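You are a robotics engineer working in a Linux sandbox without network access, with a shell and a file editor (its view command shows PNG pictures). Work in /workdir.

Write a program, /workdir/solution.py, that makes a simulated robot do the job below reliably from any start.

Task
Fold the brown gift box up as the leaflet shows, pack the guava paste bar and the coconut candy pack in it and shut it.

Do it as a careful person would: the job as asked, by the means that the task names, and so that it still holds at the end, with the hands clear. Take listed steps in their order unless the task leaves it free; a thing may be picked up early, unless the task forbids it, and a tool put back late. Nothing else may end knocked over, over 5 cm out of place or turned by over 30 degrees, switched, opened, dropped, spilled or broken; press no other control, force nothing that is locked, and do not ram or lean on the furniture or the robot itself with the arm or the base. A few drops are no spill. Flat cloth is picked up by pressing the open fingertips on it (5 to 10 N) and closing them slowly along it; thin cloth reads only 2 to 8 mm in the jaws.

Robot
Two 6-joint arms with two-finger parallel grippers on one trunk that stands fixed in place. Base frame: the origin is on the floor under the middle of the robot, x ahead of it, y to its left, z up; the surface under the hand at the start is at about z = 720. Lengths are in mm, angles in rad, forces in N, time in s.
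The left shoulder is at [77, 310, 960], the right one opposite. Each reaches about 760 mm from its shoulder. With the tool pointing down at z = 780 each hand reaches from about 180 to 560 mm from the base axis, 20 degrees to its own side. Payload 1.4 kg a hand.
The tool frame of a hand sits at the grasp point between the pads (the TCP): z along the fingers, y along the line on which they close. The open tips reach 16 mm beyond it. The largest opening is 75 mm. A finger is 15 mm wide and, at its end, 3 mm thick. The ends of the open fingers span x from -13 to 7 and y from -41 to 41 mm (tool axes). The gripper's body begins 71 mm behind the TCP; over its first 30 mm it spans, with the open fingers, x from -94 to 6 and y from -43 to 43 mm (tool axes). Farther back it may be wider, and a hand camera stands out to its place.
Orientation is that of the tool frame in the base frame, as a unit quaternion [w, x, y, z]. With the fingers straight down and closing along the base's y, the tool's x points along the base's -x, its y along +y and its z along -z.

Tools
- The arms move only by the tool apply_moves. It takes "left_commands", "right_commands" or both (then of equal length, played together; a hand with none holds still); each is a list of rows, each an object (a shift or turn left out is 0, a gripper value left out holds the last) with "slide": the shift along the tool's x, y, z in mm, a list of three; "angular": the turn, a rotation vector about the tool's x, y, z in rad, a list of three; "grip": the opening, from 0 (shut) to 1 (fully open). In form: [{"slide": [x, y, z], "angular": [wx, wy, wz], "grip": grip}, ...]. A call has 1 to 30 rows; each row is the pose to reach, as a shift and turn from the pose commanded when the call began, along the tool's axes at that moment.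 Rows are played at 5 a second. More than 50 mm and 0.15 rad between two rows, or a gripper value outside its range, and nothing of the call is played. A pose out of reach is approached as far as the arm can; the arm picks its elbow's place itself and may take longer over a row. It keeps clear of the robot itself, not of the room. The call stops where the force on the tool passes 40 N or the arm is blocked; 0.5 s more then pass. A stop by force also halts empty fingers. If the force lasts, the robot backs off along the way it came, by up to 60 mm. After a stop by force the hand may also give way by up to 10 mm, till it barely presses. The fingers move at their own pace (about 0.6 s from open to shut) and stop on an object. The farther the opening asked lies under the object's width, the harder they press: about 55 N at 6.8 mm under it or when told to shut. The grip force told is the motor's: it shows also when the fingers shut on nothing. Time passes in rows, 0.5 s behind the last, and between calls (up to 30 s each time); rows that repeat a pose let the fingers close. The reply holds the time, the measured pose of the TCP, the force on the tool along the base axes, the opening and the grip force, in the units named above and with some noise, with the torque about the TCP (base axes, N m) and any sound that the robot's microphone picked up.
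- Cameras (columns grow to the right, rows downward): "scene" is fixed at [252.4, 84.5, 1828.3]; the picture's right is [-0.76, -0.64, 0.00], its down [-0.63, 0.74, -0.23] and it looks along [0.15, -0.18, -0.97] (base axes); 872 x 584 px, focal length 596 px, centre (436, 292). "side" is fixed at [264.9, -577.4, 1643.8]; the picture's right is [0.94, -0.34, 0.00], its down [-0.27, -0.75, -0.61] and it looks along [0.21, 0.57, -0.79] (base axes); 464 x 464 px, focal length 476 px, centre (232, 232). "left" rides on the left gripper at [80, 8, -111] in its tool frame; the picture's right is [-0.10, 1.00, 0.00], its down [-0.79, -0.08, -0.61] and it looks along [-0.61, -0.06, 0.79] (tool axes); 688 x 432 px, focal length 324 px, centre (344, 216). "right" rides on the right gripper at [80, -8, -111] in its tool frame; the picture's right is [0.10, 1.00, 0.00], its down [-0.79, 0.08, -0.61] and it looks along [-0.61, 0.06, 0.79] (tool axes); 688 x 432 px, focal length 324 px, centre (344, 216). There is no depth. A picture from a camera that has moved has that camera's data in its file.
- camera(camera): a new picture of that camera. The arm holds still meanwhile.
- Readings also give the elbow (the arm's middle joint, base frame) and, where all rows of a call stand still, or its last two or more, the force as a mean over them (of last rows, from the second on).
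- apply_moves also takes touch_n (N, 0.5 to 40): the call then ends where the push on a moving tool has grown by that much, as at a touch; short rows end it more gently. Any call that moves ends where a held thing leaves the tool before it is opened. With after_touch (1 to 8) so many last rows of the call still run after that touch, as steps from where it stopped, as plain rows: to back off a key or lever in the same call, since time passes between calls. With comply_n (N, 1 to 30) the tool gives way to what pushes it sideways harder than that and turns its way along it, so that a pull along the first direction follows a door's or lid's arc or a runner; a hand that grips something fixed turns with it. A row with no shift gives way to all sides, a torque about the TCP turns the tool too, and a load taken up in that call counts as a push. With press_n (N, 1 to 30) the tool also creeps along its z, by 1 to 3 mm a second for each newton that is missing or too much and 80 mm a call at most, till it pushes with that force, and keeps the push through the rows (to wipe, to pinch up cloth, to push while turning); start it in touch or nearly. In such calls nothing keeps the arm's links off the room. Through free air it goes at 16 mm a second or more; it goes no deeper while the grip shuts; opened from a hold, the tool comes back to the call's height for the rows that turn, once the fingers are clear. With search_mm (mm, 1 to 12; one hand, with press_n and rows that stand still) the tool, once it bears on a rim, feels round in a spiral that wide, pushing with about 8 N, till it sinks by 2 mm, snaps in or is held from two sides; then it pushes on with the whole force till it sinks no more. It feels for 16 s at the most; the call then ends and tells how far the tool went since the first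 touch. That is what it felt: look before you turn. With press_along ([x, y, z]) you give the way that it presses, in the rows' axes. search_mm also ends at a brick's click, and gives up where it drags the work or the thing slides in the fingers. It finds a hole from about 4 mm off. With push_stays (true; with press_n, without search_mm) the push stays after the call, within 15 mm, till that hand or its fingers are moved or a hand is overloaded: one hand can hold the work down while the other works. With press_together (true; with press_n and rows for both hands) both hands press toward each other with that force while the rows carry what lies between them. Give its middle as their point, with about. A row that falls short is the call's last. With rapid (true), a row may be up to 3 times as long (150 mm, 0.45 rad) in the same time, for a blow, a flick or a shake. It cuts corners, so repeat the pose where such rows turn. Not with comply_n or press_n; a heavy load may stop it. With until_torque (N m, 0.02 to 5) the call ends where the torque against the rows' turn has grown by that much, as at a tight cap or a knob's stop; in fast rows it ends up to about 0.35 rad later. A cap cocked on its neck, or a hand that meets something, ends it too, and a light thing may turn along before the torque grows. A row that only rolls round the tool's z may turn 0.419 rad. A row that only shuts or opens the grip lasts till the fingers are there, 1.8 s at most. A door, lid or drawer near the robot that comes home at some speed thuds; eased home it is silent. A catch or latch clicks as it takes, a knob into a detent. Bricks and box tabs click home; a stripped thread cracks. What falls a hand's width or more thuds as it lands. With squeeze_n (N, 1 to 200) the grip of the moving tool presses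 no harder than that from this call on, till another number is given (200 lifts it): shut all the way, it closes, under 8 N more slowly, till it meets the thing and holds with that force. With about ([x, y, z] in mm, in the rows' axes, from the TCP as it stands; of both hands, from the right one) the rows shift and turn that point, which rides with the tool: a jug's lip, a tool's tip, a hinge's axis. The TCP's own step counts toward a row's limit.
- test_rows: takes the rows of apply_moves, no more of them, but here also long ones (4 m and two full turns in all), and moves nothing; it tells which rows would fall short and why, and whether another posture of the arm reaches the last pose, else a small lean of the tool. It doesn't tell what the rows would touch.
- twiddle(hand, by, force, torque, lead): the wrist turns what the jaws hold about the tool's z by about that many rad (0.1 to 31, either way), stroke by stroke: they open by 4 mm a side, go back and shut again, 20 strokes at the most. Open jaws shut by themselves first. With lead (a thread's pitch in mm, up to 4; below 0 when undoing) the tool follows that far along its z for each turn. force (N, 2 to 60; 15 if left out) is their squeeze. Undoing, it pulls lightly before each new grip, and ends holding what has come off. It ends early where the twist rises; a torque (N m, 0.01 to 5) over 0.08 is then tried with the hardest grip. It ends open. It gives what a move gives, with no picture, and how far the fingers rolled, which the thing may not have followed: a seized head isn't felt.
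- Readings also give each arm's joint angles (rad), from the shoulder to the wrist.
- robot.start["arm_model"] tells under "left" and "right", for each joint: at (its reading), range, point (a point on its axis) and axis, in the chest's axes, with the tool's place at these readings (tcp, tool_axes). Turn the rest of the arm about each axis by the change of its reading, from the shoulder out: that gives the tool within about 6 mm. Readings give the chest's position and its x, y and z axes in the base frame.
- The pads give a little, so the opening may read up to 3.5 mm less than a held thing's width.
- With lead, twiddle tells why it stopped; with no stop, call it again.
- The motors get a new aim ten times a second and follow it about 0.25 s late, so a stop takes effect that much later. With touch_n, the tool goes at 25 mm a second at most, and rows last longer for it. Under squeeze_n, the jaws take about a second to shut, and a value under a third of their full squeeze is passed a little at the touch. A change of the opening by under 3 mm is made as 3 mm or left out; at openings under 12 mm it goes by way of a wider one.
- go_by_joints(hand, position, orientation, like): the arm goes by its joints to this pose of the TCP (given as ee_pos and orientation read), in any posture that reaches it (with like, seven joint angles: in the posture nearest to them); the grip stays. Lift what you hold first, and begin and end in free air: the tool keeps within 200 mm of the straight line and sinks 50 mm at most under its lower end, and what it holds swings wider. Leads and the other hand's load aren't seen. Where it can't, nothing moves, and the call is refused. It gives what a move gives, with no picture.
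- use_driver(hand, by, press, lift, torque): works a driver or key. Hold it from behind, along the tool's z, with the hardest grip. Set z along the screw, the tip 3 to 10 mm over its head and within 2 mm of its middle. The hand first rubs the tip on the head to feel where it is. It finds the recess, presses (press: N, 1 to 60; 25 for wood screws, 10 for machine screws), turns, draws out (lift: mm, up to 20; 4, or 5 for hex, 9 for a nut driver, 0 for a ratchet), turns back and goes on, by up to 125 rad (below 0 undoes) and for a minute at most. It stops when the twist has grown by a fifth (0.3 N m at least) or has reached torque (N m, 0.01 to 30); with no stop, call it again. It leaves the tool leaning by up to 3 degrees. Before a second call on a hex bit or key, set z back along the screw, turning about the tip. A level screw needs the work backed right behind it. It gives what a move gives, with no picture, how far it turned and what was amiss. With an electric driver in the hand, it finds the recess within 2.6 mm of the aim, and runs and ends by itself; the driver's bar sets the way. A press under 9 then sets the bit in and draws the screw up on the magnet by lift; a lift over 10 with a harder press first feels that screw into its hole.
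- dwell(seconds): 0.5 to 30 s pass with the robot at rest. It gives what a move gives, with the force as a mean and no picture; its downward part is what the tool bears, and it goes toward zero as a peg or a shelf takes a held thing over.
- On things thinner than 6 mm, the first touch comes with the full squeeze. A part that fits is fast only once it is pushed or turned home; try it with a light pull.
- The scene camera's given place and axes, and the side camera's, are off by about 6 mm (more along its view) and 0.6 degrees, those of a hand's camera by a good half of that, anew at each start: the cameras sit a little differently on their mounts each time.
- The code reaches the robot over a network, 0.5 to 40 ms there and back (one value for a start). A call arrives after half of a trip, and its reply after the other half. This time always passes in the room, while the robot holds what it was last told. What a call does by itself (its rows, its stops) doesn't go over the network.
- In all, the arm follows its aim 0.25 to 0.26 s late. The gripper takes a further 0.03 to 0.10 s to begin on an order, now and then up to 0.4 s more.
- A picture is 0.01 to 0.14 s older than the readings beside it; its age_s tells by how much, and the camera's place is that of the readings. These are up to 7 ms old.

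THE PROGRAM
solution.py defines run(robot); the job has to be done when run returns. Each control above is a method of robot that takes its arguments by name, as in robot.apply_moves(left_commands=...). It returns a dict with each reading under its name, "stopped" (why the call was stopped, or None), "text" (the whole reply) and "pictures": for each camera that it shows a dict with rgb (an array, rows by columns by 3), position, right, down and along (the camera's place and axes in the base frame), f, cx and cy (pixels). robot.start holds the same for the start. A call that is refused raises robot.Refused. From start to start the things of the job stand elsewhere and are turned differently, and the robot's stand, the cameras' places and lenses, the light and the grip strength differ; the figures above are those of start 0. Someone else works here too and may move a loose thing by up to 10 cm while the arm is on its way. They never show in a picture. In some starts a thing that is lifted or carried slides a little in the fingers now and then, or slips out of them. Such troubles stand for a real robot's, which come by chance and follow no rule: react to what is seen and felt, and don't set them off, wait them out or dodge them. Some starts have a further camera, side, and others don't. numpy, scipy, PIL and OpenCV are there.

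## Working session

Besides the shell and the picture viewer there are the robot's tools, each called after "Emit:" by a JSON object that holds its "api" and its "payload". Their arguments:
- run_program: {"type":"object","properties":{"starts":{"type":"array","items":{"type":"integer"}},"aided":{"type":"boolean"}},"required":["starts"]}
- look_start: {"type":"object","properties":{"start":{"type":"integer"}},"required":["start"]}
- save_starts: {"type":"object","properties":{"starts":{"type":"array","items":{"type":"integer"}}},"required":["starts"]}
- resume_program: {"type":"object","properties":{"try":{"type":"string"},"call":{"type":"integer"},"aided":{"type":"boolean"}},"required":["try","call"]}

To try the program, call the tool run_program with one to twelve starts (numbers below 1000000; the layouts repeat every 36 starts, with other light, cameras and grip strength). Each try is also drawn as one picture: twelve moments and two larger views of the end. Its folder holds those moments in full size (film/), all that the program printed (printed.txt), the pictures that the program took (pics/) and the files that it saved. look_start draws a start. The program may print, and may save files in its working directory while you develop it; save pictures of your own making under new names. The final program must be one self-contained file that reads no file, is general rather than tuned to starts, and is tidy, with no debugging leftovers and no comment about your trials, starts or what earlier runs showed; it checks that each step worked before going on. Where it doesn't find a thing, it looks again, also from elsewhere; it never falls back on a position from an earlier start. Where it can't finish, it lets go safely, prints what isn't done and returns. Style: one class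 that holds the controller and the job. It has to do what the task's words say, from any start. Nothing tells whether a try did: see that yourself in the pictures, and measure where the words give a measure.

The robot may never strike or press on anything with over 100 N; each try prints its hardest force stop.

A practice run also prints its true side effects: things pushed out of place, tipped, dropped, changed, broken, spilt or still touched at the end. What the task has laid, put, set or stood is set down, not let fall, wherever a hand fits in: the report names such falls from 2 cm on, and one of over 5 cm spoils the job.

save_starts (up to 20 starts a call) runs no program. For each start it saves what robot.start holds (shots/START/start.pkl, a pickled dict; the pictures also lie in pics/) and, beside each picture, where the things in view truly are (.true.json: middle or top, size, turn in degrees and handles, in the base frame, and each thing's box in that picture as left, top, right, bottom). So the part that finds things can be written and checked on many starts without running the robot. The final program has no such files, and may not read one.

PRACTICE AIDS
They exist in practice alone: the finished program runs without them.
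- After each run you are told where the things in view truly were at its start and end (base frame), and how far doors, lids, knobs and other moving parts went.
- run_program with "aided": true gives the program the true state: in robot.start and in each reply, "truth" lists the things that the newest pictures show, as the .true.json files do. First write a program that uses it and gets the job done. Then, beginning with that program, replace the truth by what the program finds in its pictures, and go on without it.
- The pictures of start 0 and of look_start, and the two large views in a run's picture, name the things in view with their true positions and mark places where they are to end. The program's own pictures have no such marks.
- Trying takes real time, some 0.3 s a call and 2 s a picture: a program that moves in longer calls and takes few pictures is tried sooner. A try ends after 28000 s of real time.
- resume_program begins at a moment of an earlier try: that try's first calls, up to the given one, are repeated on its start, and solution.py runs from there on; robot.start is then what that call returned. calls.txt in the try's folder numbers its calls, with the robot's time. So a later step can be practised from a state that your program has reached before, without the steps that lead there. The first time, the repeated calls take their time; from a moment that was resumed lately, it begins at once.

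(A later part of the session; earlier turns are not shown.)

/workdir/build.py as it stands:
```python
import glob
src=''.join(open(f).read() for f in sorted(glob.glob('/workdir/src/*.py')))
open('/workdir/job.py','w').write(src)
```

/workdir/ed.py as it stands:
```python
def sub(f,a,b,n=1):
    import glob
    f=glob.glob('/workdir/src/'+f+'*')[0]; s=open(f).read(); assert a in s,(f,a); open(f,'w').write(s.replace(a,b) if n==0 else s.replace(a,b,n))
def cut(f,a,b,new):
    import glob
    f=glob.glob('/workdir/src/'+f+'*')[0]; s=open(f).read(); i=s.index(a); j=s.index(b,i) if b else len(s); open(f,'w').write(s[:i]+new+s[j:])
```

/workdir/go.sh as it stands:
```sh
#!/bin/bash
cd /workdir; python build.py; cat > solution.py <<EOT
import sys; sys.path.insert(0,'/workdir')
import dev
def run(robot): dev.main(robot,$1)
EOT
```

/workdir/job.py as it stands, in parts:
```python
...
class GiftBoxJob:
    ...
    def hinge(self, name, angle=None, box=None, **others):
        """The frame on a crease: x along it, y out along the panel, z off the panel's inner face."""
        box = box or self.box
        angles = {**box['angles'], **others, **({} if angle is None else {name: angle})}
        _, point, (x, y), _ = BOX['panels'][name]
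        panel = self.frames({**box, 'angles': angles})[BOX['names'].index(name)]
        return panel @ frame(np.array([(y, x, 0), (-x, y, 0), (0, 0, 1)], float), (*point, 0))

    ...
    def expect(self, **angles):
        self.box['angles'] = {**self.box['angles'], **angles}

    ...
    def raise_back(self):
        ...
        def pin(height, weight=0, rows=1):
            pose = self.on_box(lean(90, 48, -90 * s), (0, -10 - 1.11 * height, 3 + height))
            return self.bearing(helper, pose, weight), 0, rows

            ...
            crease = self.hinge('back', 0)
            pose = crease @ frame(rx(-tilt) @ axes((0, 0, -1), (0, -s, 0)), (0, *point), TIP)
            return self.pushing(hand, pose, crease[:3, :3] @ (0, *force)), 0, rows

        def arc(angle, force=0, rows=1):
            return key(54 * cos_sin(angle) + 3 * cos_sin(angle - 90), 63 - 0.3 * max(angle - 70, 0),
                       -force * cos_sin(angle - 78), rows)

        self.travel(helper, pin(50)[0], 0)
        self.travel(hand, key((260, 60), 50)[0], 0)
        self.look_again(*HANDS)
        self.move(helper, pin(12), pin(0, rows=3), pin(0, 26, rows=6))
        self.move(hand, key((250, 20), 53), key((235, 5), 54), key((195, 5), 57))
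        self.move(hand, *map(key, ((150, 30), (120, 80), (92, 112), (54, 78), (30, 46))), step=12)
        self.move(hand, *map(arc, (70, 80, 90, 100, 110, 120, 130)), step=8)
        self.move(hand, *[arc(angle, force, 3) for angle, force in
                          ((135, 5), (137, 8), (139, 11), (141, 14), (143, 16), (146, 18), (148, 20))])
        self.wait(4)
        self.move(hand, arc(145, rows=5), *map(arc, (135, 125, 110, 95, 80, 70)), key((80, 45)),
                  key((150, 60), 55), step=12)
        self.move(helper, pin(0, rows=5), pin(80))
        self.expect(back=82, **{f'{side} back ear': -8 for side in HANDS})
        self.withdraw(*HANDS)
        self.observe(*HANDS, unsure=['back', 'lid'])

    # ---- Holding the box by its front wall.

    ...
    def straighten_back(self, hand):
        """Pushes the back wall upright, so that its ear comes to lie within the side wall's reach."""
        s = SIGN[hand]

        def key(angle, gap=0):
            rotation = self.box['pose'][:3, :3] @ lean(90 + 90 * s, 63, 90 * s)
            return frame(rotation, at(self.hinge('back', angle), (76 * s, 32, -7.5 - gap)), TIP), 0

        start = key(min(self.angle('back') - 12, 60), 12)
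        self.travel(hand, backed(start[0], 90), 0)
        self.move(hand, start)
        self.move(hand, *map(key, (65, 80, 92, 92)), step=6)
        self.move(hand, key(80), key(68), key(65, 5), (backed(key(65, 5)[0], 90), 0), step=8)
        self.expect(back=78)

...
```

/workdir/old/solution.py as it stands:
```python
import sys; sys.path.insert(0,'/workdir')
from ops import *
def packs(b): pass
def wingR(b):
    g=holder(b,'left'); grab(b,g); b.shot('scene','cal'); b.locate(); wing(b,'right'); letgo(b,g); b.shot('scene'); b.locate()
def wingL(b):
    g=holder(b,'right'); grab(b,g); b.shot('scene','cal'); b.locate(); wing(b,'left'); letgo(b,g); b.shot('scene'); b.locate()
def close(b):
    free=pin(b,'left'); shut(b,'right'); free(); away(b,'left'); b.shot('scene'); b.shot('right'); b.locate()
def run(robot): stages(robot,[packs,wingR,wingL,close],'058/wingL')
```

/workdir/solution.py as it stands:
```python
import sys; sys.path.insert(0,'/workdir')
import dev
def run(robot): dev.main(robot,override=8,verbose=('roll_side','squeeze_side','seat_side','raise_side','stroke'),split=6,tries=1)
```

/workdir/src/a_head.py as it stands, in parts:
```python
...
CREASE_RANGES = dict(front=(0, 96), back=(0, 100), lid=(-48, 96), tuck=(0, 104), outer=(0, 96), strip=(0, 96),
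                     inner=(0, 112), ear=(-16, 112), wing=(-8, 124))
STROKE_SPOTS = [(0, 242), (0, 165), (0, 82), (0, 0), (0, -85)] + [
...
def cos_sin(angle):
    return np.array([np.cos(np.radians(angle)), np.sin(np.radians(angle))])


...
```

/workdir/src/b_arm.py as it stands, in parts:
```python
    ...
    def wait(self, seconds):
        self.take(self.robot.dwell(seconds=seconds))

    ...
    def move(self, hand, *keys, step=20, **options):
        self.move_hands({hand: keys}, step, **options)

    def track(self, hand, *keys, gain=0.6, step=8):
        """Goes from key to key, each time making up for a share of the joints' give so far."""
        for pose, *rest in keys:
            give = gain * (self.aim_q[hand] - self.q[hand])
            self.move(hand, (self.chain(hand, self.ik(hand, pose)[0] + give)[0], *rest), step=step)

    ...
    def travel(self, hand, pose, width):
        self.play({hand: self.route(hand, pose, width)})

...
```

```bash
cd /workdir && for r in 049 050 051 052 053 054; do echo == $r; cut -c1-200 runs/${r}_start15/log.txt | tail -32 | head -40; done 2>/dev/null | head -150
```

```text
== 049
lifted #103 box [432.0, -1.0, 737.0] -89.0 17 {'bearL': -9.4, 'fearR': 88.6, 'bearR': 83.9, 'front': 70.9, 'back': 73.6, 'tuck': 17.5}
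under #104 right pt [192.2 -22.7  18.7] off aim [ 4.2  2.3 -2.8] push [-1.9  0.3 -0.3] w 0.0
      #104 box [431.0, 3.0, 737.0] -89.0 17 {'outerR': 5.5, 'topR': 2.9, 'innerR': 2.5, 'bearL': -9.2, 'fearR': 88.5, 'bearR': 83.8, 'front': 71.6, 'back': 73.6, 'tuck': 17.5}
down #105 box [431.0, 4.0, 722.0] -88.0 0 {'outerR': 10.6, 'topR': 6.1, 'innerR': 5.5, 'bearL': -9.2, 'fearR': 88.5, 'bearR': 83.8, 'front': 77.1, 'back': 73.9, 'tuck': 17.5}
pre #107 box [431.0, 4.0, 722.0] -88.0 0 {'outerR': 17.5, 'bearL': -9.2, 'fearR': 88.5, 'bearR': 83.8, 'front': 76.9, 'back': 73.9, 'tuck': 17.5}
upright #111 right pt [77.2 63.  29.5] off aim [ 1.2  5.1 -4.2] push [ 0.5 -0.9  0.6] w 0.0
      #111 box [431.0, 4.0, 722.0] -88.0 0 {'outerR': 16.7, 'bearL': -9.2, 'fearR': 88.5, 'bearR': 83.8, 'front': 89.0, 'back': 91.5, 'tuck': 17.5}
rel #112 box [431.0, 4.0, 721.0] -88.0 0 {'outerR': 16.7, 'bearL': -9.2, 'fearR': 88.5, 'bearR': 83.8, 'front': 88.7, 'back': 85.6, 'tuck': 17.5}
88 #115 right pt [102.  -14.   80.2] off aim [1.4 1.  0.8] push [-1.6  0.8 -0.1] w 60.0
      #115 box [431.0, 4.0, 721.0] -88.0 0 {'outerR': 87.5, 'topR': 5.5, 'innerR': 4.4, 'bearL': -9.2, 'fearR': 89.2, 'bearR': 89.0, 'front': 88.8, 'back': 84.4, 'tuck': 17.5}
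== mark up call 115
front #116 box [431.0, 4.0, 722.0] -88.0 0 {'outerR': 87.5, 'topR': 5.5, 'innerR': 4.4, 'bearL': -9.2, 'fearR': 88.7, 'bearR': 89.0, 'front': 77.1, 'back': 84.4, 'tuck': 17.5}
55 #119 right pt [ 79.4 -14.   69.8] off aim [2.1 1.  0.8] push [-2.3  0.5 -2.2] w 61.0
      #119 box [431.0, 4.0, 721.0] -88.0 0 {'outerR': 90.9, 'topR': 36.4, 'innerR': 12.5, 'bearL': -9.2, 'fearR': 92.7, 'bearR': 96.7, 'front': 76.9, 'back': 84.3, 'tuck': 17.5}
100 #122 right pt [ 69.1 -13.6  57.4] off aim [-1.2  1.4  3.1] push [-0.9  0.5 -2.3] w 50.8
      #122 box [431.0, 4.0, 722.0] -88.0 0 {'outerR': 90.6, 'topR': 69.1, 'innerR': 21.0, 'bearL': -9.2, 'fearR': 96.5, 'bearR': 93.2, 'front': 76.9, 'back': 84.2, 'tuck': 17.5}
130 #124 right pt [ 69.5 -12.5  51.2] off aim [-2.8  2.5  7.4] push [-1.7  2.3 -6.3] w 38.0
      #124 box [431.0, 4.0, 721.0] -88.0 0 {'outerR': 90.5, 'topR': 72.9, 'innerR': 40.2, 'bearL': -9.2, 'fearR': 98.6, 'bearR': 91.8, 'front': 76.9, 'back': 84.1, 'tuck': 17.5}
160 #126 right pt [ 77.2 -10.6  41.3] off aim [-1.4  4.4  5.6] push [-0.7  1.1 -4.9] w 20.5
      #126 box [431.0, 4.0, 721.0] -88.0 0 {'outerR': 89.6, 'topR': 63.9, 'innerR': 92.9, 'bearL': -9.2, 'fearR': 91.1, 'bearR': 89.4, 'front': 76.8, 'back': 84.0, 'tuck': 17.5}
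   (left the tool)
== 050
front #116 box [431.0, 4.0, 722.0] -88.0 0 {'outerR': 87.5, 'topR': 5.5, 'innerR': 4.4, 'bearL': -9.2, 'fearR': 88.7, 'bearR': 89.0, 'front': 77.4, 'back': 84.4, 'tuck': 17.5}
55 #119 right pt [ 79.4 -14.8  69.3] off aim [2.1 0.2 0.3] push [-2.5  0.7 -1.8] w 61.0
      #119 box [431.0, 4.0, 721.0] -88.0 0 {'outerR': 90.9, 'topR': 37.1, 'innerR': 12.7, 'bearL': -9.2, 'fearR': 92.8, 'bearR': 96.9, 'front': 77.3, 'back': 84.3, 'tuck': 17.5}
100 #122 right pt [ 69.4 -14.   57.2] off aim [-0.9  1.   2.8] push [-1.2  1.1 -3. ] w 50.8
      #122 box [431.0, 4.0, 721.0] -88.0 0 {'outerR': 90.6, 'topR': 69.1, 'innerR': 21.4, 'bearL': -9.2, 'fearR': 96.2, 'bearR': 93.2, 'front': 77.2, 'back': 84.1, 'tuck': 17.5}
130 #124 right pt [ 70.  -12.3  51. ] off aim [-2.3  2.7  7.1] push [-1.7  2.1 -6.3] w 38.0
      #124 box [431.0, 4.0, 721.0] -88.0 0 {'outerR': 90.5, 'topR': 73.6, 'innerR': 40.0, 'bearL': -9.2, 'fearR': 98.3, 'bearR': 91.5, 'front': 77.2, 'back': 84.1, 'tuck': 17.5}
160 #126 right pt [ 76.5 -10.7  43.8] off aim [-2.1  4.3  8.2] push [-1.   2.2 -7.6] w 22.5
      #126 box [431.0, 4.0, 721.0] -88.0 0 {'outerR': 90.1, 'topR': 64.6, 'innerR': 87.3, 'bearL': -9.2, 'fearR': 93.2, 'bearR': 89.7, 'front': 77.2, 'back': 84.0, 'tuck': 17.5}
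172 #127 right pt [ 79.9 -10.5  42.1] off aim [-2.2  4.5  8.6] push [-0.7  2.3 -7.9] w 14.0
      #127 box [431.0, 4.0, 721.0] -88.0 0 {'outerR': 89.9, 'topR': 63.6, 'innerR': 104.1, 'bearL': -9.2, 'fearR': 91.1, 'bearR': 89.5, 'front': 77.2, 'back': 84.0, 'tuck': 17.5}
squeeze #128 right pt [ 81.2 -10.2  42.2] off aim [-3.3  4.8  7.7] push [-0.4  0.8 -3.5] w 11.5
      #128 box [431.0, 4.0, 722.0] -88.0 0 {'outerR': 89.7, 'topR': 61.3, 'innerR': 111.5, 'bearL': -9.2, 'fearR': 89.6, 'bearR': 89.4, 'front': 77.6, 'back': 84.0, 'tuck': 17.5}
front #129 box [437.0, 3.0, 721.0] -90.0 0 {'outerR': 90.3, 'topR': 60.5, 'innerR': 118.7, 'bearL': -9.2, 'fearR': 89.9, 'bearR': 89.9, 'front': 79.1, 'back': 84.0, 'tuck': 17.5}
F6 #130 right pt [82.6 -7.8 40.8] off aim [-1.9  7.2  6.3] push [-0.4 -0.  -8. ] w 9.0
      #130 box [437.0, 3.0, 721.0] -90.0 0 {'outerR': 90.3, 'topR': 61.7, 'innerR': 117.9, 'bearL': -9.2, 'fearR': 89.9, 'bearR': 89.9, 'front': 87.0, 'back': 83.9, 'tuck': 17.5}
F9 #131 right pt [82.6 -8.3 40.3] off aim [-1.9  6.7  5.8] push [ -0.5   0.2 -11. ] w 9.0
      #131 box [437.0, 3.0, 721.0] -90.0 0 {'outerR': 90.3, 'topR': 62.1, 'innerR': 117.5, 'bearL': -9.2, 'fearR': 89.8, 'bearR': 89.9, 'front': 87.1, 'back': 83.9, 'tuck': 17.5}
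F12 #132 right pt [82.4 -9.3 38.7] off aim [-2.1  5.7  4.2] push [ -0.3  -0.1 -13.1] w 9.0
      #132 box [437.0, 3.0, 721.0] -90.0 0 {'outerR': 90.3, 'topR': 63.4, 'innerR': 116.3, 'bearL': -9.2, 'fearR': 89.8, 'bearR': 89.8, 'front': 87.2, 'back': 83.9, 'tuck': 17.5}
F15 #133 right pt [84.3 -9.7 35.3] off aim [-0.2  5.3  0.8] push [ -0.   -0.9 -14. ] w 9.2
      #133 box [437.0, 3.0, 721.0] -90.0 0 {'outerR': 90.2, 'topR': 64.4, 'innerR': 115.4, 'bearL': -9.2, 'fearR': 89.7, 'bearR': 89.7, 'front': 87.2, 'back': 83.9, 'tuck': 17.5}
F18 #134 right pt [ 82.6 -11.4  31.6] off aim [-1.9  3.6 -2.9] push [  0.5  -1.8 -14.6] w 9.2
      #134 box [437.0, 3.0, 721.0] -90.0 0 {'outerR': 90.1, 'topR': 65.4, 'innerR': 114.4, 'bearL': -9.2, 'fearR': 89.6, 'bearR': 89.7, 'front': 87.3, 'back': 83.9, 'tuck': 17.5}
F21 #135 right pt [ 83.1 -12.4  27. ] off aim [-1.4  2.6 -7.5] push [  0.8  -2.6 -15.1] w 9.0
      #135 box [437.0, 3.0, 721.0] -90.0 0 {'outerR': 90.1, 'topR': 66.5, 'innerR': 113.4, 'bearL': -9.2, 'fearR': 89.6, 'bearR': 89.6, 'front': 87.3, 'back': 83.9, 'tuck': 17.5}
wait #136 right pt [ 83.1 -12.5  26.8] off aim [-1.4  2.5 -7.7] push [  0.8  -2.6 -15. ] w 9.0
      #136 box [437.0, 3.0, 721.0] -90.0 0 {'outerR': 90.1, 'topR': 67.3, 'innerR': 112.7, 'bearL': -9.2, 'fearR': 89.6, 'bearR': 89.6, 'front': 87.4, 'back': 83.9, 'tuck': 17.5}
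open #138 box [437.0, 3.0, 721.0] -90.0 0 {'outerR': 88.3, 'topR': 58.3, 'innerR': 99.4, 'bearL': -9.2, 'fearR': 89.3, 'bearR': 89.1, 'front': 87.4, 'back': 83.9, 'tuck': 17.5}
out #139 box [437.0, 3.0, 722.0] -90.0 0 {'outerR': 51.5, 'topR': 38.3, 'innerR': 68.8, 'bearL': -9.2, 'fearR': 88.6, 'bearR': 83.9, 'front': 87.5, 'back': 83.6, 'tuck': 17.5}
== mark lock2 call 141
== 051
      #123 box [431.0, 4.0, 721.0] -88.0 0 {'outerR': 90.4, 'topR': 94.8, 'innerR': 15.8, 'bearL': -9.2, 'fearR': 90.0, 'bearR': 90.0, 'front': 88.8, 'back': 84.5, 'tuck': 17.5}
145 #124 right pt [ 72.5 -12.1  45.8] off aim [-2.5  2.9  6.5] push [-1.   2.  -6.1] w 31.5
      #124 box [431.0, 4.0, 721.0] -88.0 0 {'outerR': 90.3, 'topR': 95.3, 'innerR': 34.3, 'bearL': -9.2, 'fearR': 89.8, 'bearR': 89.8, 'front': 88.8, 'back': 84.8, 'tuck': 17.5}
deep #126 right pt [73.1 -5.9 18.1] off aim [-2.4  4.1  4.6] push [-0.3  1.1 -4.3] w 28.8
      #126 box [431.0, 4.0, 721.0] -88.0 0 {'outerR': 90.3, 'topR': 97.6, 'innerR': 60.5, 'bearL': -9.2, 'fearR': 89.8, 'bearR': 89.8, 'front': 88.8, 'back': 85.5, 'tuck': 17.5}
   (left the tool)
w26 #128 right pt [75.  -5.2 18.2] off aim [-2.5  4.8  4.7] push [-0.2  0.2 -1.8] w 25.5
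      #128 box [432.0, 3.0, 721.0] -89.0 0 {'outerR': 89.2, 'topR': 96.4, 'innerR': 65.1, 'bearL': -9.2, 'fearR': 89.4, 'bearR': 89.3, 'front': 88.8, 'back': 85.5, 'tuck': 17.5}
   (left the tool)
w23 #130 right pt [76.5 -4.8 18.2] off aim [-2.5  5.2  3.7] push [ 0.  -0.5 -0.7] w 23.2
      #130 box [433.0, 3.0, 721.0] -89.0 0 {'outerR': 89.0, 'topR': 88.9, 'innerR': 75.6, 'bearL': -9.2, 'fearR': 89.4, 'bearR': 89.3, 'front': 88.4, 'back': 85.4, 'tuck': 17.5}
   (left the tool)
w20 #132 right pt [79.  -5.2 18.6] off aim [-1.5  4.8  2.1] push [ 0.3 -0.6  0.1] w 19.8
      #132 box [434.0, 2.0, 722.0] -89.0 0 {'outerR': 89.0, 'topR': 78.8, 'innerR': 89.9, 'bearL': -9.2, 'fearR': 89.4, 'bearR': 89.3, 'front': 88.1, 'back': 85.3, 'tuck': 17.5}
w17 #133 right pt [80.2 -5.1 19.1] off aim [-1.8  4.9  0.6] push [ 0.2 -0.9  1. ] w 16.0
      #133 box [434.0, 2.0, 722.0] -89.0 0 {'outerR': 90.1, 'topR': 72.7, 'innerR': 99.0, 'bearL': -9.2, 'fearR': 89.6, 'bearR': 89.6, 'front': 88.1, 'back': 85.3, 'tuck': 17.5}
   (left the tool)
w14 #135 right pt [82.1 -4.7 19.3] off aim [-1.4  5.3 -1.2] push [ 0.5 -1.6  2.4] w 14.0
      #135 box [435.0, 1.0, 722.0] -89.0 0 {'outerR': 89.5, 'topR': 71.1, 'innerR': 103.3, 'bearL': -9.2, 'fearR': 89.4, 'bearR': 89.4, 'front': 87.8, 'back': 85.2, 'tuck': 17.5}
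   (left the tool)
w10 #137 right pt [84.6 -6.4 20.5] off aim [-0.7  3.6 -2. ] push [ 0.3 -1.2  2.2] w 10.5
      #137 box [436.0, 0.0, 722.0] -90.0 0 {'outerR': 89.6, 'topR': 79.3, 'innerR': 100.0, 'bearL': -9.2, 'fearR': 89.4, 'bearR': 89.4, 'front': 87.3, 'back': 85.1, 'tuck': 17.5}
   !! ['heard: click']
F3 #138 right pt [85.  -9.7 19.7] off aim [-0.3  0.3 -2.8] push [ 0.4 -0.7 -1. ] w 10.2
      #138 box [436.0, 0.0, 722.0] -90.0 0 {'outerR': 89.6, 'topR': 80.6, 'innerR': 99.0, 'bearL': -9.2, 'fearR': 89.4, 'bearR': 89.4, 'front': 87.4, 'back': 87.7, 'tuck': 17.5}
F6 #139 right pt [ 85.7 -18.7  13.8] off aim [ 0.5 -8.7 -8.7] push [ 0.8 -0.3 -2.2] w 10.2
      #139 box [436.0, 0.0, 722.0] -90.0 0 {'outerR': 89.6, 'topR': 82.2, 'innerR': 97.8, 'bearL': -9.2, 'fearR': 89.4, 'bearR': 89.4, 'front': 87.4, 'back': 88.2, 'tuck': 17.5}
F9 #140 right pt [ 85.4 -19.1  12.6] off aim [ 0.1 -9.1 -9.9] push [ 1.  -0.6 -4.4] w 10.2
      #140 box [436.0, 0.0, 722.0] -90.0 0 {'outerR': 89.6, 'topR': 82.3, 'innerR': 97.4, 'bearL': -9.2, 'fearR': 89.4, 'bearR': 89.4, 'front': 87.4, 'back': 88.2, 'tuck': 17.5}
open #141 box [436.0, 0.0, 722.0] -90.0 0 {'outerR': 89.6, 'topR': 82.2, 'innerR': 97.1, 'bearL': -9.2, 'fearR': 89.4, 'bearR': 89.4, 'front': 87.4, 'back': 88.2, 'tuck': 17.5}
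out #142 box [436.0, 0.0, 722.0] -90.0 0 {'outerR': 89.6, 'topR': 82.2, 'innerR': 97.1, 'bearL': -9.2, 'fearR': 89.4, 'bearR': 89.4, 'front': 87.4, 'back': 88.3, 'tuck': 17.5}
== mark lock2 call 144
== 052
w26 #189 left pt [-75.2  -3.5  24.2] off aim [ 2.3  6.5 10.7] push [ 0.7  1.3 -5.2] w 24.8
      #189 box [422.0, -3.0, 721.0] -89.0 0 {'topL': 98.3, 'fearL': 89.4, 'innerL': 61.7, 'outerL': 89.4, 'outerR': 89.6, 'topR': 82.2, 'innerR': 97.1, 'bearL': 89.4, 'fearR': 89.4, 'bearR': 89.4, 'fr
   !! ['the left forearm leant on something, up to 6 N']
w23 #190 left pt [-76.   -3.7  24.2] off aim [3.  6.3 9.7] push [ 0.7  1.1 -4.7] w 23.2
      #190 box [422.0, -3.0, 721.0] -89.0 0 {'topL': 95.3, 'fearL': 89.4, 'innerL': 66.0, 'outerL': 89.6, 'outerR': 89.6, 'topR': 82.2, 'innerR': 97.1, 'bearL': 89.4, 'fearR': 89.4, 'bearR': 89.4, 'fr
   !! ['the left forearm leant on something, up to 5 N']
w20 #191 left pt [-76.4  -3.6  24.6] off aim [4.1 6.4 8.1] push [ 0.4  0.6 -3.5] w 21.2
      #191 box [422.0, -3.0, 721.0] -89.0 0 {'topL': 87.0, 'fearL': 89.8, 'innerL': 76.5, 'outerL': 90.3, 'outerR': 89.6, 'topR': 82.2, 'innerR': 97.1, 'bearL': 89.8, 'fearR': 89.4, 'bearR': 89.4, 'fr
   !! ['the left forearm leant on something, up to 6 N']
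w17 #192 left pt [-77.5  -3.5  24.6] off aim [4.5 6.5 6.1] push [ 0.2  0.1 -2.1] w 19.0
      #192 box [422.0, -3.0, 721.0] -89.0 0 {'topL': 80.9, 'fearL': 90.0, 'innerL': 85.4, 'outerL': 90.4, 'outerR': 89.6, 'topR': 82.2, 'innerR': 97.1, 'bearL': 90.0, 'fearR': 89.4, 'bearR': 89.4, 'fr
   !! ['the left forearm leant on something, up to 5 N']
   (left the tool)
   !! ['the left forearm leant on something, up to 5 N']
w14 #194 left pt [-79.8  -2.5  25.9] off aim [3.7 7.5 5.4] push [ 0.1 -0.3 -1.5] w 13.5
      #194 box [423.0, -3.0, 721.0] -89.0 0 {'topL': 71.1, 'fearL': 89.5, 'innerL': 102.8, 'outerL': 89.7, 'outerR': 89.6, 'topR': 82.2, 'innerR': 97.1, 'bearL': 89.5, 'fearR': 89.4, 'bearR': 89.4, 'f
   !! ['the left forearm leant on something, up to 5 N']
   (left the tool)
w10 #196 left pt [-82.2  -2.5  26.3] off aim [3.1 7.5 3.8] push [-0.1 -0.8 -0.3] w 10.2
      #196 box [425.0, -2.0, 721.0] -89.0 0 {'topL': 69.4, 'fearL': 89.5, 'innerL': 109.3, 'outerL': 89.9, 'outerR': 89.6, 'topR': 82.2, 'innerR': 97.1, 'bearL': 89.5, 'fearR': 89.4, 'bearR': 89.4, 'f
F3 #197 left pt [-81.9  -3.6  25.8] off aim [3.4 6.4 3.3] push [-0.2 -0.7 -3.2] w 10.2
      #197 box [425.0, -2.0, 721.0] -89.0 0 {'topL': 69.4, 'fearL': 89.5, 'innerL': 109.3, 'outerL': 89.9, 'outerR': 89.6, 'topR': 82.2, 'innerR': 97.1, 'bearL': 89.5, 'fearR': 89.4, 'bearR': 89.4, 'f
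   !! ['the left forearm leant on something, up to 4 N']
F6 #198 left pt [-82.1  -3.7  24.4] off aim [3.2 6.3 1.9] push [-0.4 -1.1 -5.1] w 10.5
      #198 box [425.0, -2.0, 721.0] -89.0 0 {'topL': 69.4, 'fearL': 89.5, 'innerL': 109.3, 'outerL': 89.9, 'outerR': 89.6, 'topR': 82.2, 'innerR': 97.1, 'bearL': 89.5, 'fearR': 89.4, 'bearR': 89.4, 'f
   !! ['the left forearm leant on something, up to 5 N']
F9 #199 left pt [-82.2  -4.9  23.2] off aim [3.1 5.1 0.7] push [-0.5 -1.  -7.7] w 10.2
      #199 box [425.0, -2.0, 721.0] -89.0 0 {'topL': 69.4, 'fearL': 89.5, 'innerL': 109.3, 'outerL': 89.9, 'outerR': 89.6, 'topR': 82.2, 'innerR': 97.1, 'bearL': 89.5, 'fearR': 89.4, 'bearR': 89.4, 'f
   !! ['the left forearm leant on something, up to 5 N']
open #200 box [425.0, -2.0, 721.0] -89.0 0 {'topL': 69.5, 'fearL': 89.5, 'innerL': 109.1, 'outerL': 89.9, 'outerR': 89.6, 'topR': 82.2, 'innerR': 97.1, 'bearL': 89.5, 'fearR': 89.4, 'bearR': 89.4, 'fr
out #201 box [425.0, -2.0, 722.0] -89.0 0 {'topL': 69.5, 'fearL': 89.5, 'innerL': 109.0, 'outerL': 89.9, 'outerR': 89.6, 'topR': 82.2, 'innerR': 97.1, 'bearL': 89.5, 'fearR': 89.4, 'bearR': 89.4, 'fro
== mark lockL call 203
== 053
55 #180 left pt [-80.9 -16.6  67.5] off aim [-3.6 -1.6 -1.6] push [ 5.   2.4 -3. ] w 60.8
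      #180 box [421.0, -3.0, 722.0] -89.0 0 {'topL': 37.6, 'fearL': 90.0, 'innerL': 12.8, 'outerL': 90.4, 'outerR': 89.6, 'topR': 82.2, 'innerR': 97.1, 'bearL': 90.0, 'fearR': 89.4, 'bearR': 89.4, 'fr
100 #183 left pt [-70.6 -14.3  54.2] off aim [-0.3 -2.6 -0.1] push [ 1.4  1.7 -2.6] w 50.8
      #183 box [421.0, -3.0, 722.0] -89.0 0 {'topL': 85.7, 'fearL': 90.0, 'innerL': 9.3, 'outerL': 90.4, 'outerR': 89.6, 'topR': 82.2, 'innerR': 97.1, 'bearL': 90.0, 'fearR': 89.4, 'bearR': 89.4, 'fro
130 #185 left pt [-69.3  -9.1  48.1] off aim [3.  0.2 4.3] push [ 1.   2.7 -4.4] w 39.2
      #185 box [422.0, -3.0, 722.0] -89.0 0 {'topL': 99.0, 'fearL': 89.6, 'innerL': 15.8, 'outerL': 90.0, 'outerR': 89.6, 'topR': 82.2, 'innerR': 97.1, 'bearL': 89.6, 'fearR': 89.4, 'bearR': 89.4, 'fr
145 #186 left pt [-74.   -6.2  44.7] off aim [1.1 1.8 5.4] push [ 0.8  2.9 -5.5] w 30.2
      #186 box [422.0, -3.0, 721.0] -89.0 0 {'topL': 99.3, 'fearL': 89.7, 'innerL': 34.0, 'outerL': 90.2, 'outerR': 89.6, 'topR': 82.2, 'innerR': 97.1, 'bearL': 89.7, 'fearR': 89.4, 'bearR': 89.4, 'fr
deep #188 left pt [-72.7  -0.5  16.1] off aim [2.8 1.5 2.6] push [-0.4  1.2 -2.3] w 30.2
      #188 box [422.0, -3.0, 722.0] -89.0 0 {'topL': 98.9, 'fearL': 89.5, 'innerL': 59.0, 'outerL': 90.0, 'outerR': 89.6, 'topR': 82.2, 'innerR': 97.1, 'bearL': 89.5, 'fearR': 89.4, 'bearR': 89.4, 'fr
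   (left the tool)
   (left the tool)
   (left the tool)
w14 #192 left pt [-80.6  -0.   17.8] off aim [ 2.9  2.  -1.7] push [-0.7 -1.5  2.5] w 14.0
      #192 box [423.0, -2.0, 722.0] -89.0 0 {'topL': 71.1, 'fearL': 89.4, 'innerL': 103.2, 'outerL': 89.5, 'outerR': 89.6, 'topR': 82.2, 'innerR': 97.1, 'bearL': 89.4, 'fearR': 89.4, 'bearR': 89.4, 'f
sq #193 left pt [-83.4  -2.3  15.4] off aim [ 0.1 -0.3 -4.1] push [-0.7 -1.  -1.9] w 9.2
      #193 box [423.0, -2.0, 721.0] -89.0 0 {'topL': 70.6, 'fearL': 89.5, 'innerL': 109.4, 'outerL': 89.9, 'outerR': 89.6, 'topR': 82.2, 'innerR': 97.1, 'bearL': 89.5, 'fearR': 89.4, 'bearR': 89.4, 'f
13 #194 left pt [-84.6  -5.   13.9] off aim [-1.1 -3.  -5.6] push [-0.6 -0.6 -2. ] w 13.2
      #194 box [423.0, -2.0, 722.0] -89.0 0 {'topL': 69.3, 'fearL': 89.5, 'innerL': 109.5, 'outerL': 89.9, 'outerR': 89.6, 'topR': 82.2, 'innerR': 97.1, 'bearL': 89.5, 'fearR': 89.4, 'bearR': 89.4, 'f
sq #195 left pt [-83.7  -6.   13.6] off aim [-0.2 -4.  -5.9] push [-0.7 -0.2 -2.1] w 9.0
      #195 box [422.0, -2.0, 722.0] -89.0 0 {'topL': 70.5, 'fearL': 89.5, 'innerL': 109.6, 'outerL': 90.0, 'outerR': 89.6, 'topR': 82.2, 'innerR': 97.1, 'bearL': 89.5, 'fearR': 89.4, 'bearR': 89.4, 'f
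13 #196 left pt [-85.2  -7.6  12.8] off aim [-1.7 -5.6 -6.7] push [-0.5  0.  -2.3] w 13.0
      #196 box [422.0, -2.0, 722.0] -89.0 0 {'topL': 76.3, 'fearL': 89.5, 'innerL': 103.7, 'outerL': 89.8, 'outerR': 89.6, 'topR': 82.2, 'innerR': 97.1, 'bearL': 89.5, 'fearR': 89.4, 'bearR': 89.4, 'f
sq #197 left pt [-83.9  -7.3  13. ] off aim [-0.4 -5.3 -6.5] push [-0.8  0.  -2.1] w 8.8
      #197 box [422.0, -2.0, 722.0] -89.0 0 {'topL': 77.1, 'fearL': 89.5, 'innerL': 103.2, 'outerL': 89.8, 'outerR': 89.6, 'topR': 82.2, 'innerR': 97.1, 'bearL': 89.5, 'fearR': 89.4, 'bearR': 89.4, 'f
13 #198 left pt [-85.6 -10.2  11.5] off aim [-2.1 -8.2 -8. ] push [-0.7  0.4 -2.2] w 13.0
      #198 box [422.0, -2.0, 722.0] -89.0 0 {'topL': 78.7, 'fearL': 89.5, 'innerL': 101.6, 'outerL': 89.7, 'outerR': 89.6, 'topR': 82.2, 'innerR': 97.1, 'bearL': 89.5, 'fearR': 89.4, 'bearR': 89.4, 'f
open #199 box [422.0, -2.0, 722.0] -89.0 0 {'topL': 78.7, 'fearL': 89.5, 'innerL': 100.5, 'outerL': 89.6, 'outerR': 89.6, 'topR': 82.2, 'innerR': 97.1, 'bearL': 89.4, 'fearR': 89.4, 'bearR': 89.4, 'fr
out #200 box [422.0, -2.0, 722.0] -89.0 0 {'topL': 78.7, 'fearL': 89.5, 'innerL': 100.5, 'outerL': 89.6, 'outerR': 89.6, 'topR': 82.2, 'innerR': 97.1, 'bearL': 89.4, 'fearR': 89.4, 'bearR': 89.4, 'fro
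```

```bash
cd /workdir && python - <<'E'
from ed import *
sub('e',"(0, -10 - 1.11 * height, 3 + height)","(0, -26 - 1.11 * height, 3 + height)")
sub('e',"""((135, 5), (137, 8), (139, 11), (141, 14), (143, 16), (146, 18), (148, 20))])""","""((135, 5), (138, 8), (142, 11), (146, 14), (150, 17), (154, 20), (158, 23), (160, 25))])""")
sub('e',"""arc(145, rows=5), *map(arc, (135, 125,""","""arc(155, rows=5), *map(arc, (145, 135, 125,""")
E
./go.sh "override=8,verbose=('raise_back',),split=6,tries=1"
```

```text
(no output)
```

Emit:
{"api": "resume_program", "payload": {"try": "063_start7", "call": 207, "aided": true}}

```text
start 7: the program ran to its end; ended at 391 s after 35 calls; force stops 0; side effects: none; picture: runs/065_start7/film.png
truly, at the start (base frame, mm): brown gift box middle [520.0, -36.0, 721.0], turned 102.0 degrees; guava paste bar middle [497.0, 243.0, 730.0], turned 7.0 degrees; brown gift box inside top [516.0, -37.0, 723.0], turned 102.0 degrees; coconut candy pack middle [537.0, -293.0, 729.0], turned 1.0 degrees; brown gift box left lid wing middle [379.0, -168.0, 721.0], turned to 0.0 degrees (shut 90.0, open 0.0); brown gift box left back ear middle [462.0, -158.0, 721.0], turned to 0.0 degrees (shut 90.0, open 0.0); brown gift box lid middle [359.0, -70.0, 721.0], turned to -0.0 degrees (shut 90.0, open 0.0); brown gift box back wall middle [438.0, -53.0, 721.0], turned to -0.0 degrees (shut 90.0, open 0.0); brown gift box tuck flap middle [283.0, -85.0, 721.0], turned to -0.0 degrees (shut 90.0, open 0.0); brown gift box left wall top middle [551.0, -188.0, 721.0], turned to -0.0 degrees (shut 90.0, open 0.0); brown gift box left outer wall middle [544.0, -154.0, 721.0], turned to -0.0 degrees (shut 90.0, open 0.0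); brown gift box left inner wall middle [558.0, -221.0, 721.0], turned to -0.0 degrees (shut 90.0, open 0.0); brown gift box right lid wing middle [339.0, 28.0, 721.0], turned to 0.0 degrees (shut 90.0, open 0.0); brown gift box left front ear middle [621.0, -125.0, 721.0], turned to -0.0 degrees (shut 90.0, open 0.0); brown gift box right back ear middle [418.0, 52.0, 721.0], turned to 0.0 degrees (shut 90.0, open 0.0); brown gift box front wall middle [601.0, -20.0, 721.0], turned to 0.0 degrees (shut 90.0, open 0.0)
truly, at the end (base frame, mm): brown gift box middle [407.0, -5.0, 721.0], turned 176.0 degrees; guava paste bar middle [506.0, 406.0, 730.0], turned 0.0 degrees; brown gift box inside top [407.0, -9.0, 723.0], turned 176.0 degrees; coconut candy pack middle [520.0, -486.0, 729.0], turned 0.0 degrees; brown gift box tuck flap middle [396.0, -180.0, 865.0], turned to 21.5 degrees (shut 90.0, open 0.0); brown gift box lid middle [399.0, -135.0, 803.0], turned to 0.4 degrees (shut 90.0, open 0.0); brown gift box right lid wing middle [299.0, -129.0, 803.0], turned to 0.3 degrees (shut 90.0, open 0.0); brown gift box left lid wing middle [499.0, -141.0, 803.0], turned to 0.4 degrees (shut 90.0, open 0.0); brown gift box back wall middle [403.0, -79.0, 744.0], turned to 45.9 degrees (shut 90.0, open 0.0); brown gift box front wall middle [413.0, 74.0, 735.0], turned to 25.5 degrees (shut 90.0, open 0.0); brown gift box right front ear middle [305.0, 80.0, 734.0], turned to 0.1 degrees (shut 90.0, open 0.0); brown gift box right back ear middle [296.0, -71.0, 743.0], turned to 0.1 degrees (shut 90.0, open 0.0); brown gift box left back ear middle [510.0, -85.0, 743.0], turned to 0.1 degrees (shut 90.0, open 0.0); brown gift box left front ear middle [520.0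, 66.0, 734.0], turned to 0.1 degrees (shut 90.0, open 0.0); brown gift box right outer wall middle [288.0, 2.0, 722.0], turned to 0.6 degrees (shut 90.0, open 0.0); brown gift box left outer wall middle [527.0, -13.0, 722.0], turned to 0.6 degrees (shut 90.0, open 0.0)
truly, parts that move: brown gift box left lid wing turns from 90 (shut) to 0 (open) degrees: 0 at the start, 0 to 0.4 on the way, 0.4 at the end; brown gift box left back ear turns from 90 (shut) to 0 (open) degrees: 0 at the start, 0 to 0.1 on the way, 0.1 at the end; brown gift box lid turns from 90 (shut) to 0 (open) degrees: -0 at the start, -0 to 11.5 on the way, 0.4 at the end; brown gift box back wall turns from 90 (shut) to 0 (open) degrees: -0 at the start, -0 to 88.4 on the way, 45.9 at the end; brown gift box tuck flap turns from 90 (shut) to 0 (open) degrees: -0 at the start, -0 to 43.7 on the way, 21.5 at the end; brown gift box left wall top turns from 90 (shut) to 0 (open) degrees: -0 at the start, -0 to -0 on the way, -0 at the end; brown gift box left outer wall turns from 90 (shut) to 0 (open) degrees: -0 at the start, -0 to 0.7 on the way, 0.6 at the end; brown gift box left inner wall turns from 90 (shut) to 0 (open) degrees: -0 at the start, -0 to -0 on the way, -0 at the end
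```

```bash
cd /workdir && cut -c1-200 runs/065_start7/log.txt
```

```text
/workdir/runs/063_start7/rec/ck207.pkl
207  340 ck 207
207  340 ## fold the back panel cpu 1
212  346   obs raise_back/look_again [398.5  -3.1 176.6] l[0.2 0.8 0.7] r[ 1.3  0.  -0.3] err[-8.7  1.9  0.5] tuck=20 front=26
213  348     . raise_back  l[  7.7 -29.1   4.7] lag[-7.4  3.1 -1.8] w0.0 box[407.5  -7.  176.1] t0 tuck=20 front=26
214  350     . raise_back  l[ 11.4 -34.1  -2.9] lag[ 29.6 -50.5 -76.6] w0.0 box[407.5  -7.  176.1] t0 
215  351     . raise_back  l[ 12.3 -33.2  -4.2] lag[ 35.5 -61.3 -88.9] w0.0 box[407.5  -7.  176.1] t0 
216  352     . raise_back  r[ -5.4 270.2   3. ] lag[ 5.6 -3.7  3.5] w0.0 box[407.5  -7.  176.1] t0 
217  353     . raise_back  r[ -3.9 251.1   3. ] lag[ 4.  -4.7  3.4] w0.0 box[407.5  -7.  176.1] t0 tuck=22
218  355     . raise_back  r[ -2.7 202.6  32.4] lag[ 2.9 -7.1  9.1] w0.0 box[407.5  -7.  176.1] t0 lid=9 back=10 tuck=28
219  357     . raise_back  r[ -2.1 163.4  84.1] lag[ 2.2 -5.9 13.3] w0.0 box[407.5  -7.  176.1] t0 lid=12 back=31 tuck=22
220  358     . raise_back  r[ -6.6 119.9  76.5] lag[ 6.8 -6.7  9.7] w0.0 box[407.5  -7.  176.1] t0 lid=7 back=47
221  360     . raise_back  r[-8.1 89.5 43.3] lag[ 8.3 -8.   4.1] w0.0 box[407.5  -6.5 176.4] t0 lid=3 back=49
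222  362     . raise_back  r[-7.  70.7 34.5] lag[  7.2 -16.1  21. ] w0.0 box[407.5  -6.5 176.4] t0 lid=1 back=61
223  364     . raise_back  r[-4.2 58.1 21.4] lag[  4.4 -30.9  28.2] w0.0 box[407.5  -6.5 176.4] t0 back=73
224  364     . raise_back  r[-4.  55.4 18. ] lag[  4.2 -36.2  26.6] w0.0 box[407.5  -6.5 176.4] t0 back=77
225  366     . raise_back  r[-2.3 51.7  4.3] lag[ 11.1 -34.4  15.5] w0.0 box[407.5  -6.5 176.4] t0 lid=2 back=81
226  368     . raise_back  r[-1.1 51.7  2.5] lag[ 19.4 -26.9  -9.5] w0.0 box[407.5  -6.5 176.4] t0 back=84
227  370     . raise_back  r[-0.9 52.2  0.6] lag[ 32.   -9.3 -37.3] w0.0 box[407.5  -6.2 176.1] t0 back=86
228  371     . raise_back  r[-0.  53.  -0.9] lag[ 44.6  12.1 -59.4] w0.0 box[407.5  -6.2 176.1] t0 back=88
230  378     . raise_back  r[-1.6 51.4  2.7] lag[ 19.6 -23.1 -10.9] w0.0 box[407.5  -6.  176.1] t0 back=87
231  379     . raise_back  r[-3.3 51.6  5.8] lag[  3.5 -36.   35.9] w0.0 box[407.5  -6.  176.1] t0 back=79
232  381     . raise_back  r[-1.2 65.5 34.9] lag[ 1.4 -8.7 19.8] w0.0 box[407.5  -5.5 176.4] t0 lid=1 back=70
233  383     . raise_back  r[ -3.2 120.3  43.2] lag[ 3.4 -0.5  4.3] w0.0 box[407.5  -5.5 176.4] t0 back=46
234  384     . raise_back  r[ -1.  190.   52.3] lag[ 1.2 -0.2  6.7] w0.0 box[407.5  -5.5 176.4] t0 
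235  385     . raise_back  r[ -0.9 201.1  55.2] lag[1.1 0.4 6.3] w0.0 box[407.5  -5.5 176.4] t0 
236  387     . raise_back  l[  8.4 -31.3   3.4] lag[ -1.4  -4.5 -14.3] w0.0 box[407.5  -5.5 176.4] t0 
237  389     . raise_back  l[  10.7 -102.8   63.3] lag[-10.5   2.8   6.3] w0.0 box[407.5  -5.5 176.4] t0 
238  389     . raise_back  l[   9.3 -117.7   75.8] lag[-9.1  2.9  7.2] w0.0 box[407.5  -5.5 176.4] t0 
242  391   obs raise_back [399.1  -3.7 176.7] l[-0.4  2.   0.7] r[ 0.1 -0.6  1.3] err[-8.4  1.8  0.3] back=46 tuck=22(+3) Rbe=0(-7) front=26
242  391 ## fold the back panel cpu 5
242  391 END cpu 5
```

```bash
cd /workdir && python - <<'E'
from ed import *
cut('e',"        def arc(angle, force=0, rows=1):","        self.travel(helper, pin(50)","""        def arc(angle, force=0, rows=1, radius=54):
            return key(radius * cos_sin(angle) + 3 * cos_sin(angle - 90), 63 - 0.3 * max(angle - 70, 0),
                       -force * cos_sin(angle - 78), rows)

""")
cut('e',"        self.move(hand, *map(key, ((150, 30)","        self.move(hand, *[arc(angle, force, 3)","""        self.move(hand, key((150, 30)), key((115, 70)), step=12)
        self.track(hand, *[arc(angle, radius=radius) for angle, radius in
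                           ((48, 112), (62, 96), (76, 82), (90, 70), (104, 60), (117, 55), (128, 54))], gain=0.8)
""")
E
./go.sh "override=8,verbose=('raise_back',),split=6,tries=1"
```

```text
(no output)
```

Emit:
{"api": "resume_program", "payload": {"try": "063_start7", "call": 207, "aided": true}}

```text
start 7: the program ran to its end; ended at 392 s after 37 calls; force stops 0; side effects: none; picture: runs/066_start7/film.png
truly, at the start (base frame, mm): brown gift box middle [520.0, -36.0, 721.0], turned 102.0 degrees; guava paste bar middle [497.0, 243.0, 730.0], turned 7.0 degrees; brown gift box inside top [516.0, -37.0, 723.0], turned 102.0 degrees; coconut candy pack middle [537.0, -293.0, 729.0], turned 1.0 degrees; brown gift box left lid wing middle [379.0, -168.0, 721.0], turned to 0.0 degrees (shut 90.0, open 0.0); brown gift box left back ear middle [462.0, -158.0, 721.0], turned to 0.0 degrees (shut 90.0, open 0.0); brown gift box lid middle [359.0, -70.0, 721.0], turned to -0.0 degrees (shut 90.0, open 0.0); brown gift box back wall middle [438.0, -53.0, 721.0], turned to -0.0 degrees (shut 90.0, open 0.0); brown gift box tuck flap middle [283.0, -85.0, 721.0], turned to -0.0 degrees (shut 90.0, open 0.0); brown gift box left wall top middle [551.0, -188.0, 721.0], turned to -0.0 degrees (shut 90.0, open 0.0); brown gift box left outer wall middle [544.0, -154.0, 721.0], turned to -0.0 degrees (shut 90.0, open 0.0); brown gift box left inner wall middle [558.0, -221.0, 721.0], turned to -0.0 degrees (shut 90.0, open 0.0); brown gift box right lid wing middle [339.0, 28.0, 721.0], turned to 0.0 degrees (shut 90.0, open 0.0); brown gift box left front ear middle [621.0, -125.0, 721.0], turned to -0.0 degrees (shut 90.0, open 0.0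); brown gift box right back ear middle [418.0, 52.0, 721.0], turned to 0.0 degrees (shut 90.0, open 0.0); brown gift box front wall middle [601.0, -20.0, 721.0], turned to 0.0 degrees (shut 90.0, open 0.0)
truly, at the end (base frame, mm): brown gift box middle [408.0, -6.0, 721.0], turned 176.0 degrees; guava paste bar middle [506.0, 406.0, 730.0], turned 0.0 degrees; brown gift box inside top [407.0, -10.0, 723.0], turned 176.0 degrees; coconut candy pack middle [520.0, -486.0, 729.0], turned 0.0 degrees; brown gift box tuck flap middle [404.0, -65.0, 910.0], turned to 16.6 degrees (shut 90.0, open 0.0); brown gift box lid middle [404.0, -60.0, 834.0], turned to -14.3 degrees (shut 90.0, open 0.0); brown gift box right lid wing middle [304.0, -54.0, 833.0], turned to 0.3 degrees (shut 90.0, open 0.0); brown gift box left lid wing middle [504.0, -67.0, 833.0], turned to 0.1 degrees (shut 90.0, open 0.0); brown gift box back wall middle [405.0, -55.0, 753.0], turned to 95.0 degrees (shut 90.0, open 0.0); brown gift box front wall middle [413.0, 73.0, 735.0], turned to 25.5 degrees (shut 90.0, open 0.0); brown gift box right back ear middle [302.0, -64.0, 753.0], turned to -43.7 degrees (shut 90.0, open 0.0); brown gift box left back ear middle [505.0, -77.0, 753.0], turned to -43.7 degrees (shut 90.0, open 0.0); brown gift box right front ear middle [305.0, 79.0, 734.0], turned to 0.1 degrees (shut 90.0, open 0.0); brown gift box left front ear middle [520.0, 65.0, 734.0], turned to 0.1 degrees (shut 90.0, open 0.0); brown gift box right outer wall middle [288.0, 1.0, 722.0], turned to 0.0 degrees (shut 90.0, open 0.0); brown gift box left outer wall middle [527.0, -14.0, 722.0], turned to 0.0 degrees (shut 90.0, open 0.0)
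truly, parts that move: brown gift box left lid wing turns from 90 (shut) to 0 (open) degrees: 0 at the start, 0 to 0.1 on the way, 0.1 at the end; brown gift box left back ear turns from 90 (shut) to 0 (open) degrees: 0 at the start, -78.5 to 0.1 on the way, -43.7 at the end; brown gift box lid turns from 90 (shut) to 0 (open) degrees: -0 at the start, -32 to 12 on the way, -14.3 at the end; brown gift box back wall turns from 90 (shut) to 0 (open) degrees: -0 at the start, -0 to 161.3 on the way, 95 at the end; brown gift box tuck flap turns from 90 (shut) to 0 (open) degrees: -0 at the start, -0 to 28.6 on the way, 16.6 at the end; brown gift box left wall top turns from 90 (shut) to 0 (open) degrees: -0 at the start, -0 to -0 on the way, -0 at the end; brown gift box left outer wall turns from 90 (shut) to 0 (open) degrees: -0 at the start, -0 to 0.1 on the way, 0 at the end; brown gift box left inner wall turns from 90 (shut) to 0 (open) degrees: -0 at the start, -0 to -0 on the way, -0 at the end
```

```bash
cd /workdir && cut -c1-200 runs/066_start7/log.txt | tail -n +9
```

```text
217  353     . raise_back  r[ -3.7 251.8   3. ] lag[ 3.8 -5.4  3.5] w0.0 box[407.5  -6.8 176.1] t0 tuck=21
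218  355     . raise_back  r[ -2.8 201.2  30.4] lag[ 3.  -6.8  9.1] w0.0 box[407.5  -6.8 176.1] t0 lid=9 back=9 tuck=29
219  356     . raise_back  r[ -3.2 173.6  60.7] lag[ 3.4 -7.1 10.8] w0.0 box[407.5  -6.5 176.4] t0 lid=12 back=22 tuck=22
220  358     . raise_back  r[ -0.7 130.3  76.4] lag[ 5.  -6.7 14.5] w0.0 box[407.8  -6.5 176.3] t0 lid=10 back=41 tuck=18
221  360     . raise_back  r[  0.7 100.2  82.5] lag[ 4.8 -5.7 13.5] w0.0 box[407.8  -6.5 176.3] t0 lid=8 back=58
222  361     . raise_back  r[ 1.  76.3 80.9] lag[ 4.  -6.4  9.9] w0.0 box[407.8  -6.5 176.3] t0 lid=6 back=74
223  362     . raise_back  r[ 0.4 56.2 70.7] lag[ 3.4 -7.1  8.6] w0.0 box[407.8  -6.5 176.3] t0 lid=4 back=88
224  363     . raise_back  r[-0.3 38.  63.2] lag[ 3.5 -4.   4. ] w0.0 box[407.8  -6.5 176.3] t0 lid=3 back=106
225  364     . raise_back  r[-0.1 25.6 57.9] lag[ 3.2  0.4 -3. ] w0.0 box[407.8  -6.5 176.3] t0 back=118
226  365     . raise_back  r[-2.1 19.1 46.2] lag[ 4.9  2.1 -2.7] w0.0 box[407.8  -6.5 176.3] t0 back=130
227  367     . raise_back  r[-1.8 12.4 38.5] lag[ 10.6   5.  -18.8] w0.0 box[407.8  -6.5 176.3] t0 Lbe=-9 lid=1 back=140 Rbe=-9
228  368     . raise_back  r[-0.9  8.7 32.2] lag[ 19.1  16.1 -39. ] w0.0 box[407.8  -6.5 176.3] t0 Lbe=-24 lid=-8 back=146 tuck=16 Rbe=-24
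229  370     . raise_back  r[-0.3  5.5 25.4] lag[ 31.3  37.3 -62. ] w0.0 box[407.8  -6.5 176.3] t0 Lbe=-48 lid=-18 back=153 Rbe=-48
230  372     . raise_back  r[ 0.5  3.  16.9] lag[ 43.9  62.  -77.1] w0.0 box[407.8  -6.5 176.3] t0 Lbe=-78 lid=-32 back=161 Rbe=-78
232  378     . raise_back  r[-1.5  3.2 21.9] lag[ 19.5  25.1 -30. ] w0.0 box[407.8  -6.5 176.3] t0 Lbe=-74 lid=-29 back=159 Rbe=-74
233  380     . raise_back  r[-4.  14.1 37.7] lag[4.2 1.5 4. ] w0.0 box[407.8  -6.5 176.3] t0 Lbe=-44 lid=-14 back=142 tuck=17 Rbe=-44
234  381     . raise_back  r[-3.2 57.  47.9] lag[ 3.4 -0.1  6.8] w0.0 box[407.8  -6.5 176.3] t0 back=95
235  383     . raise_back  r[ -3.1 120.2  41.6] lag[ 3.3 -0.4  5.8] w0.0 box[407.8  -6.5 176.3] t0 
236  385     . raise_back  r[ -1.3 188.5  53.1] lag[1.5 1.3 5.9] w0.0 box[407.8  -6.5 176.3] t0 
237  386     . raise_back  r[ -1.  201.9  56. ] lag[ 1.1 -0.4  5.4] w0.0 box[407.8  -6.5 176.3] t0 
238  387     . raise_back  l[ 11.1 -30.5   4. ] lag[ -4.1  -5.2 -14.9] w0.0 box[407.8  -6.5 176.3] t0 
239  389     . raise_back  l[  10.2 -101.3   64.1] lag[-10.    1.2   5.5] w0.0 box[407.8  -6.5 176.3] t0 
240  390     . raise_back  l[   8.8 -115.6   77.6] lag[-8.6  0.8  5.3] w0.0 box[407.8  -6.5 176.3] t0 
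244  392   obs raise_back [399.1  -5.  176.7] l[0.4 1.5 1.5] r[ 0.2 -0.5  0.3] err[-8.7  1.5  0.3] Lbe=-44(+32) lid=-14(+14) back=95(-8) tuck=17(-8) Rbe=-44(+36) front=26 OVERRIDE
244  392 ck 244
244  392 ## fold the right back ear panel cpu 4
244  392 END cpu 4
```

```bash
cd /workdir && python - <<'E'
from ed import *
cut('e',"        self.move(hand, *[arc(angle, force, 3)","        self.move(helper, pin(0, rows=5)","""        for angle, force in ((135, 5), (141, 10), (147, 14), (151, 17), (155, 20), (158, 23), (161, 26), (163, 30)):
            self.move(hand, arc(angle, force, 4))
            _, out, up = at(inv(self.hinge('back', 0)) @ self.pose[hand], TIP)
            if np.degrees(np.arctan2(up, out)) > 150:
                break
        self.wait(4)
        self.move(hand, arc(150, rows=5), *map(arc, (140, 125, 110, 95, 80, 70)), key((80, 45)),
                  key((150, 60), 55), step=12)
""")
sub('e',"self.expect(back=82, **{f'{side} back ear': -8 for side in HANDS})","ears = [f'{side} back ear' for side in HANDS]\n        self.expect(back=89, lid=-4, **dict.fromkeys(ears, -24))")
sub('e',"unsure=['back', 'lid'])\n\n    # ---- Holding","unsure=['back', 'lid', *ears])\n\n    # ---- Holding")
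sub('a',"ear=(-16, 112)","ear=(-52, 112)")
sub('f',"""        self.move(hand, *map(key, (65, 80, 92, 92)), step=6)
""","""        self.move(hand, key(65), key(80), step=6)
        self.track(hand, key(90), key(93), key(93), gain=0.8)
""")
sub('f',"self.expect(back=78)","self.expect(back=88)")
E
./go.sh "override=8,verbose=('stroke',),split=8,tries=3"
```

```text
(no output)
```

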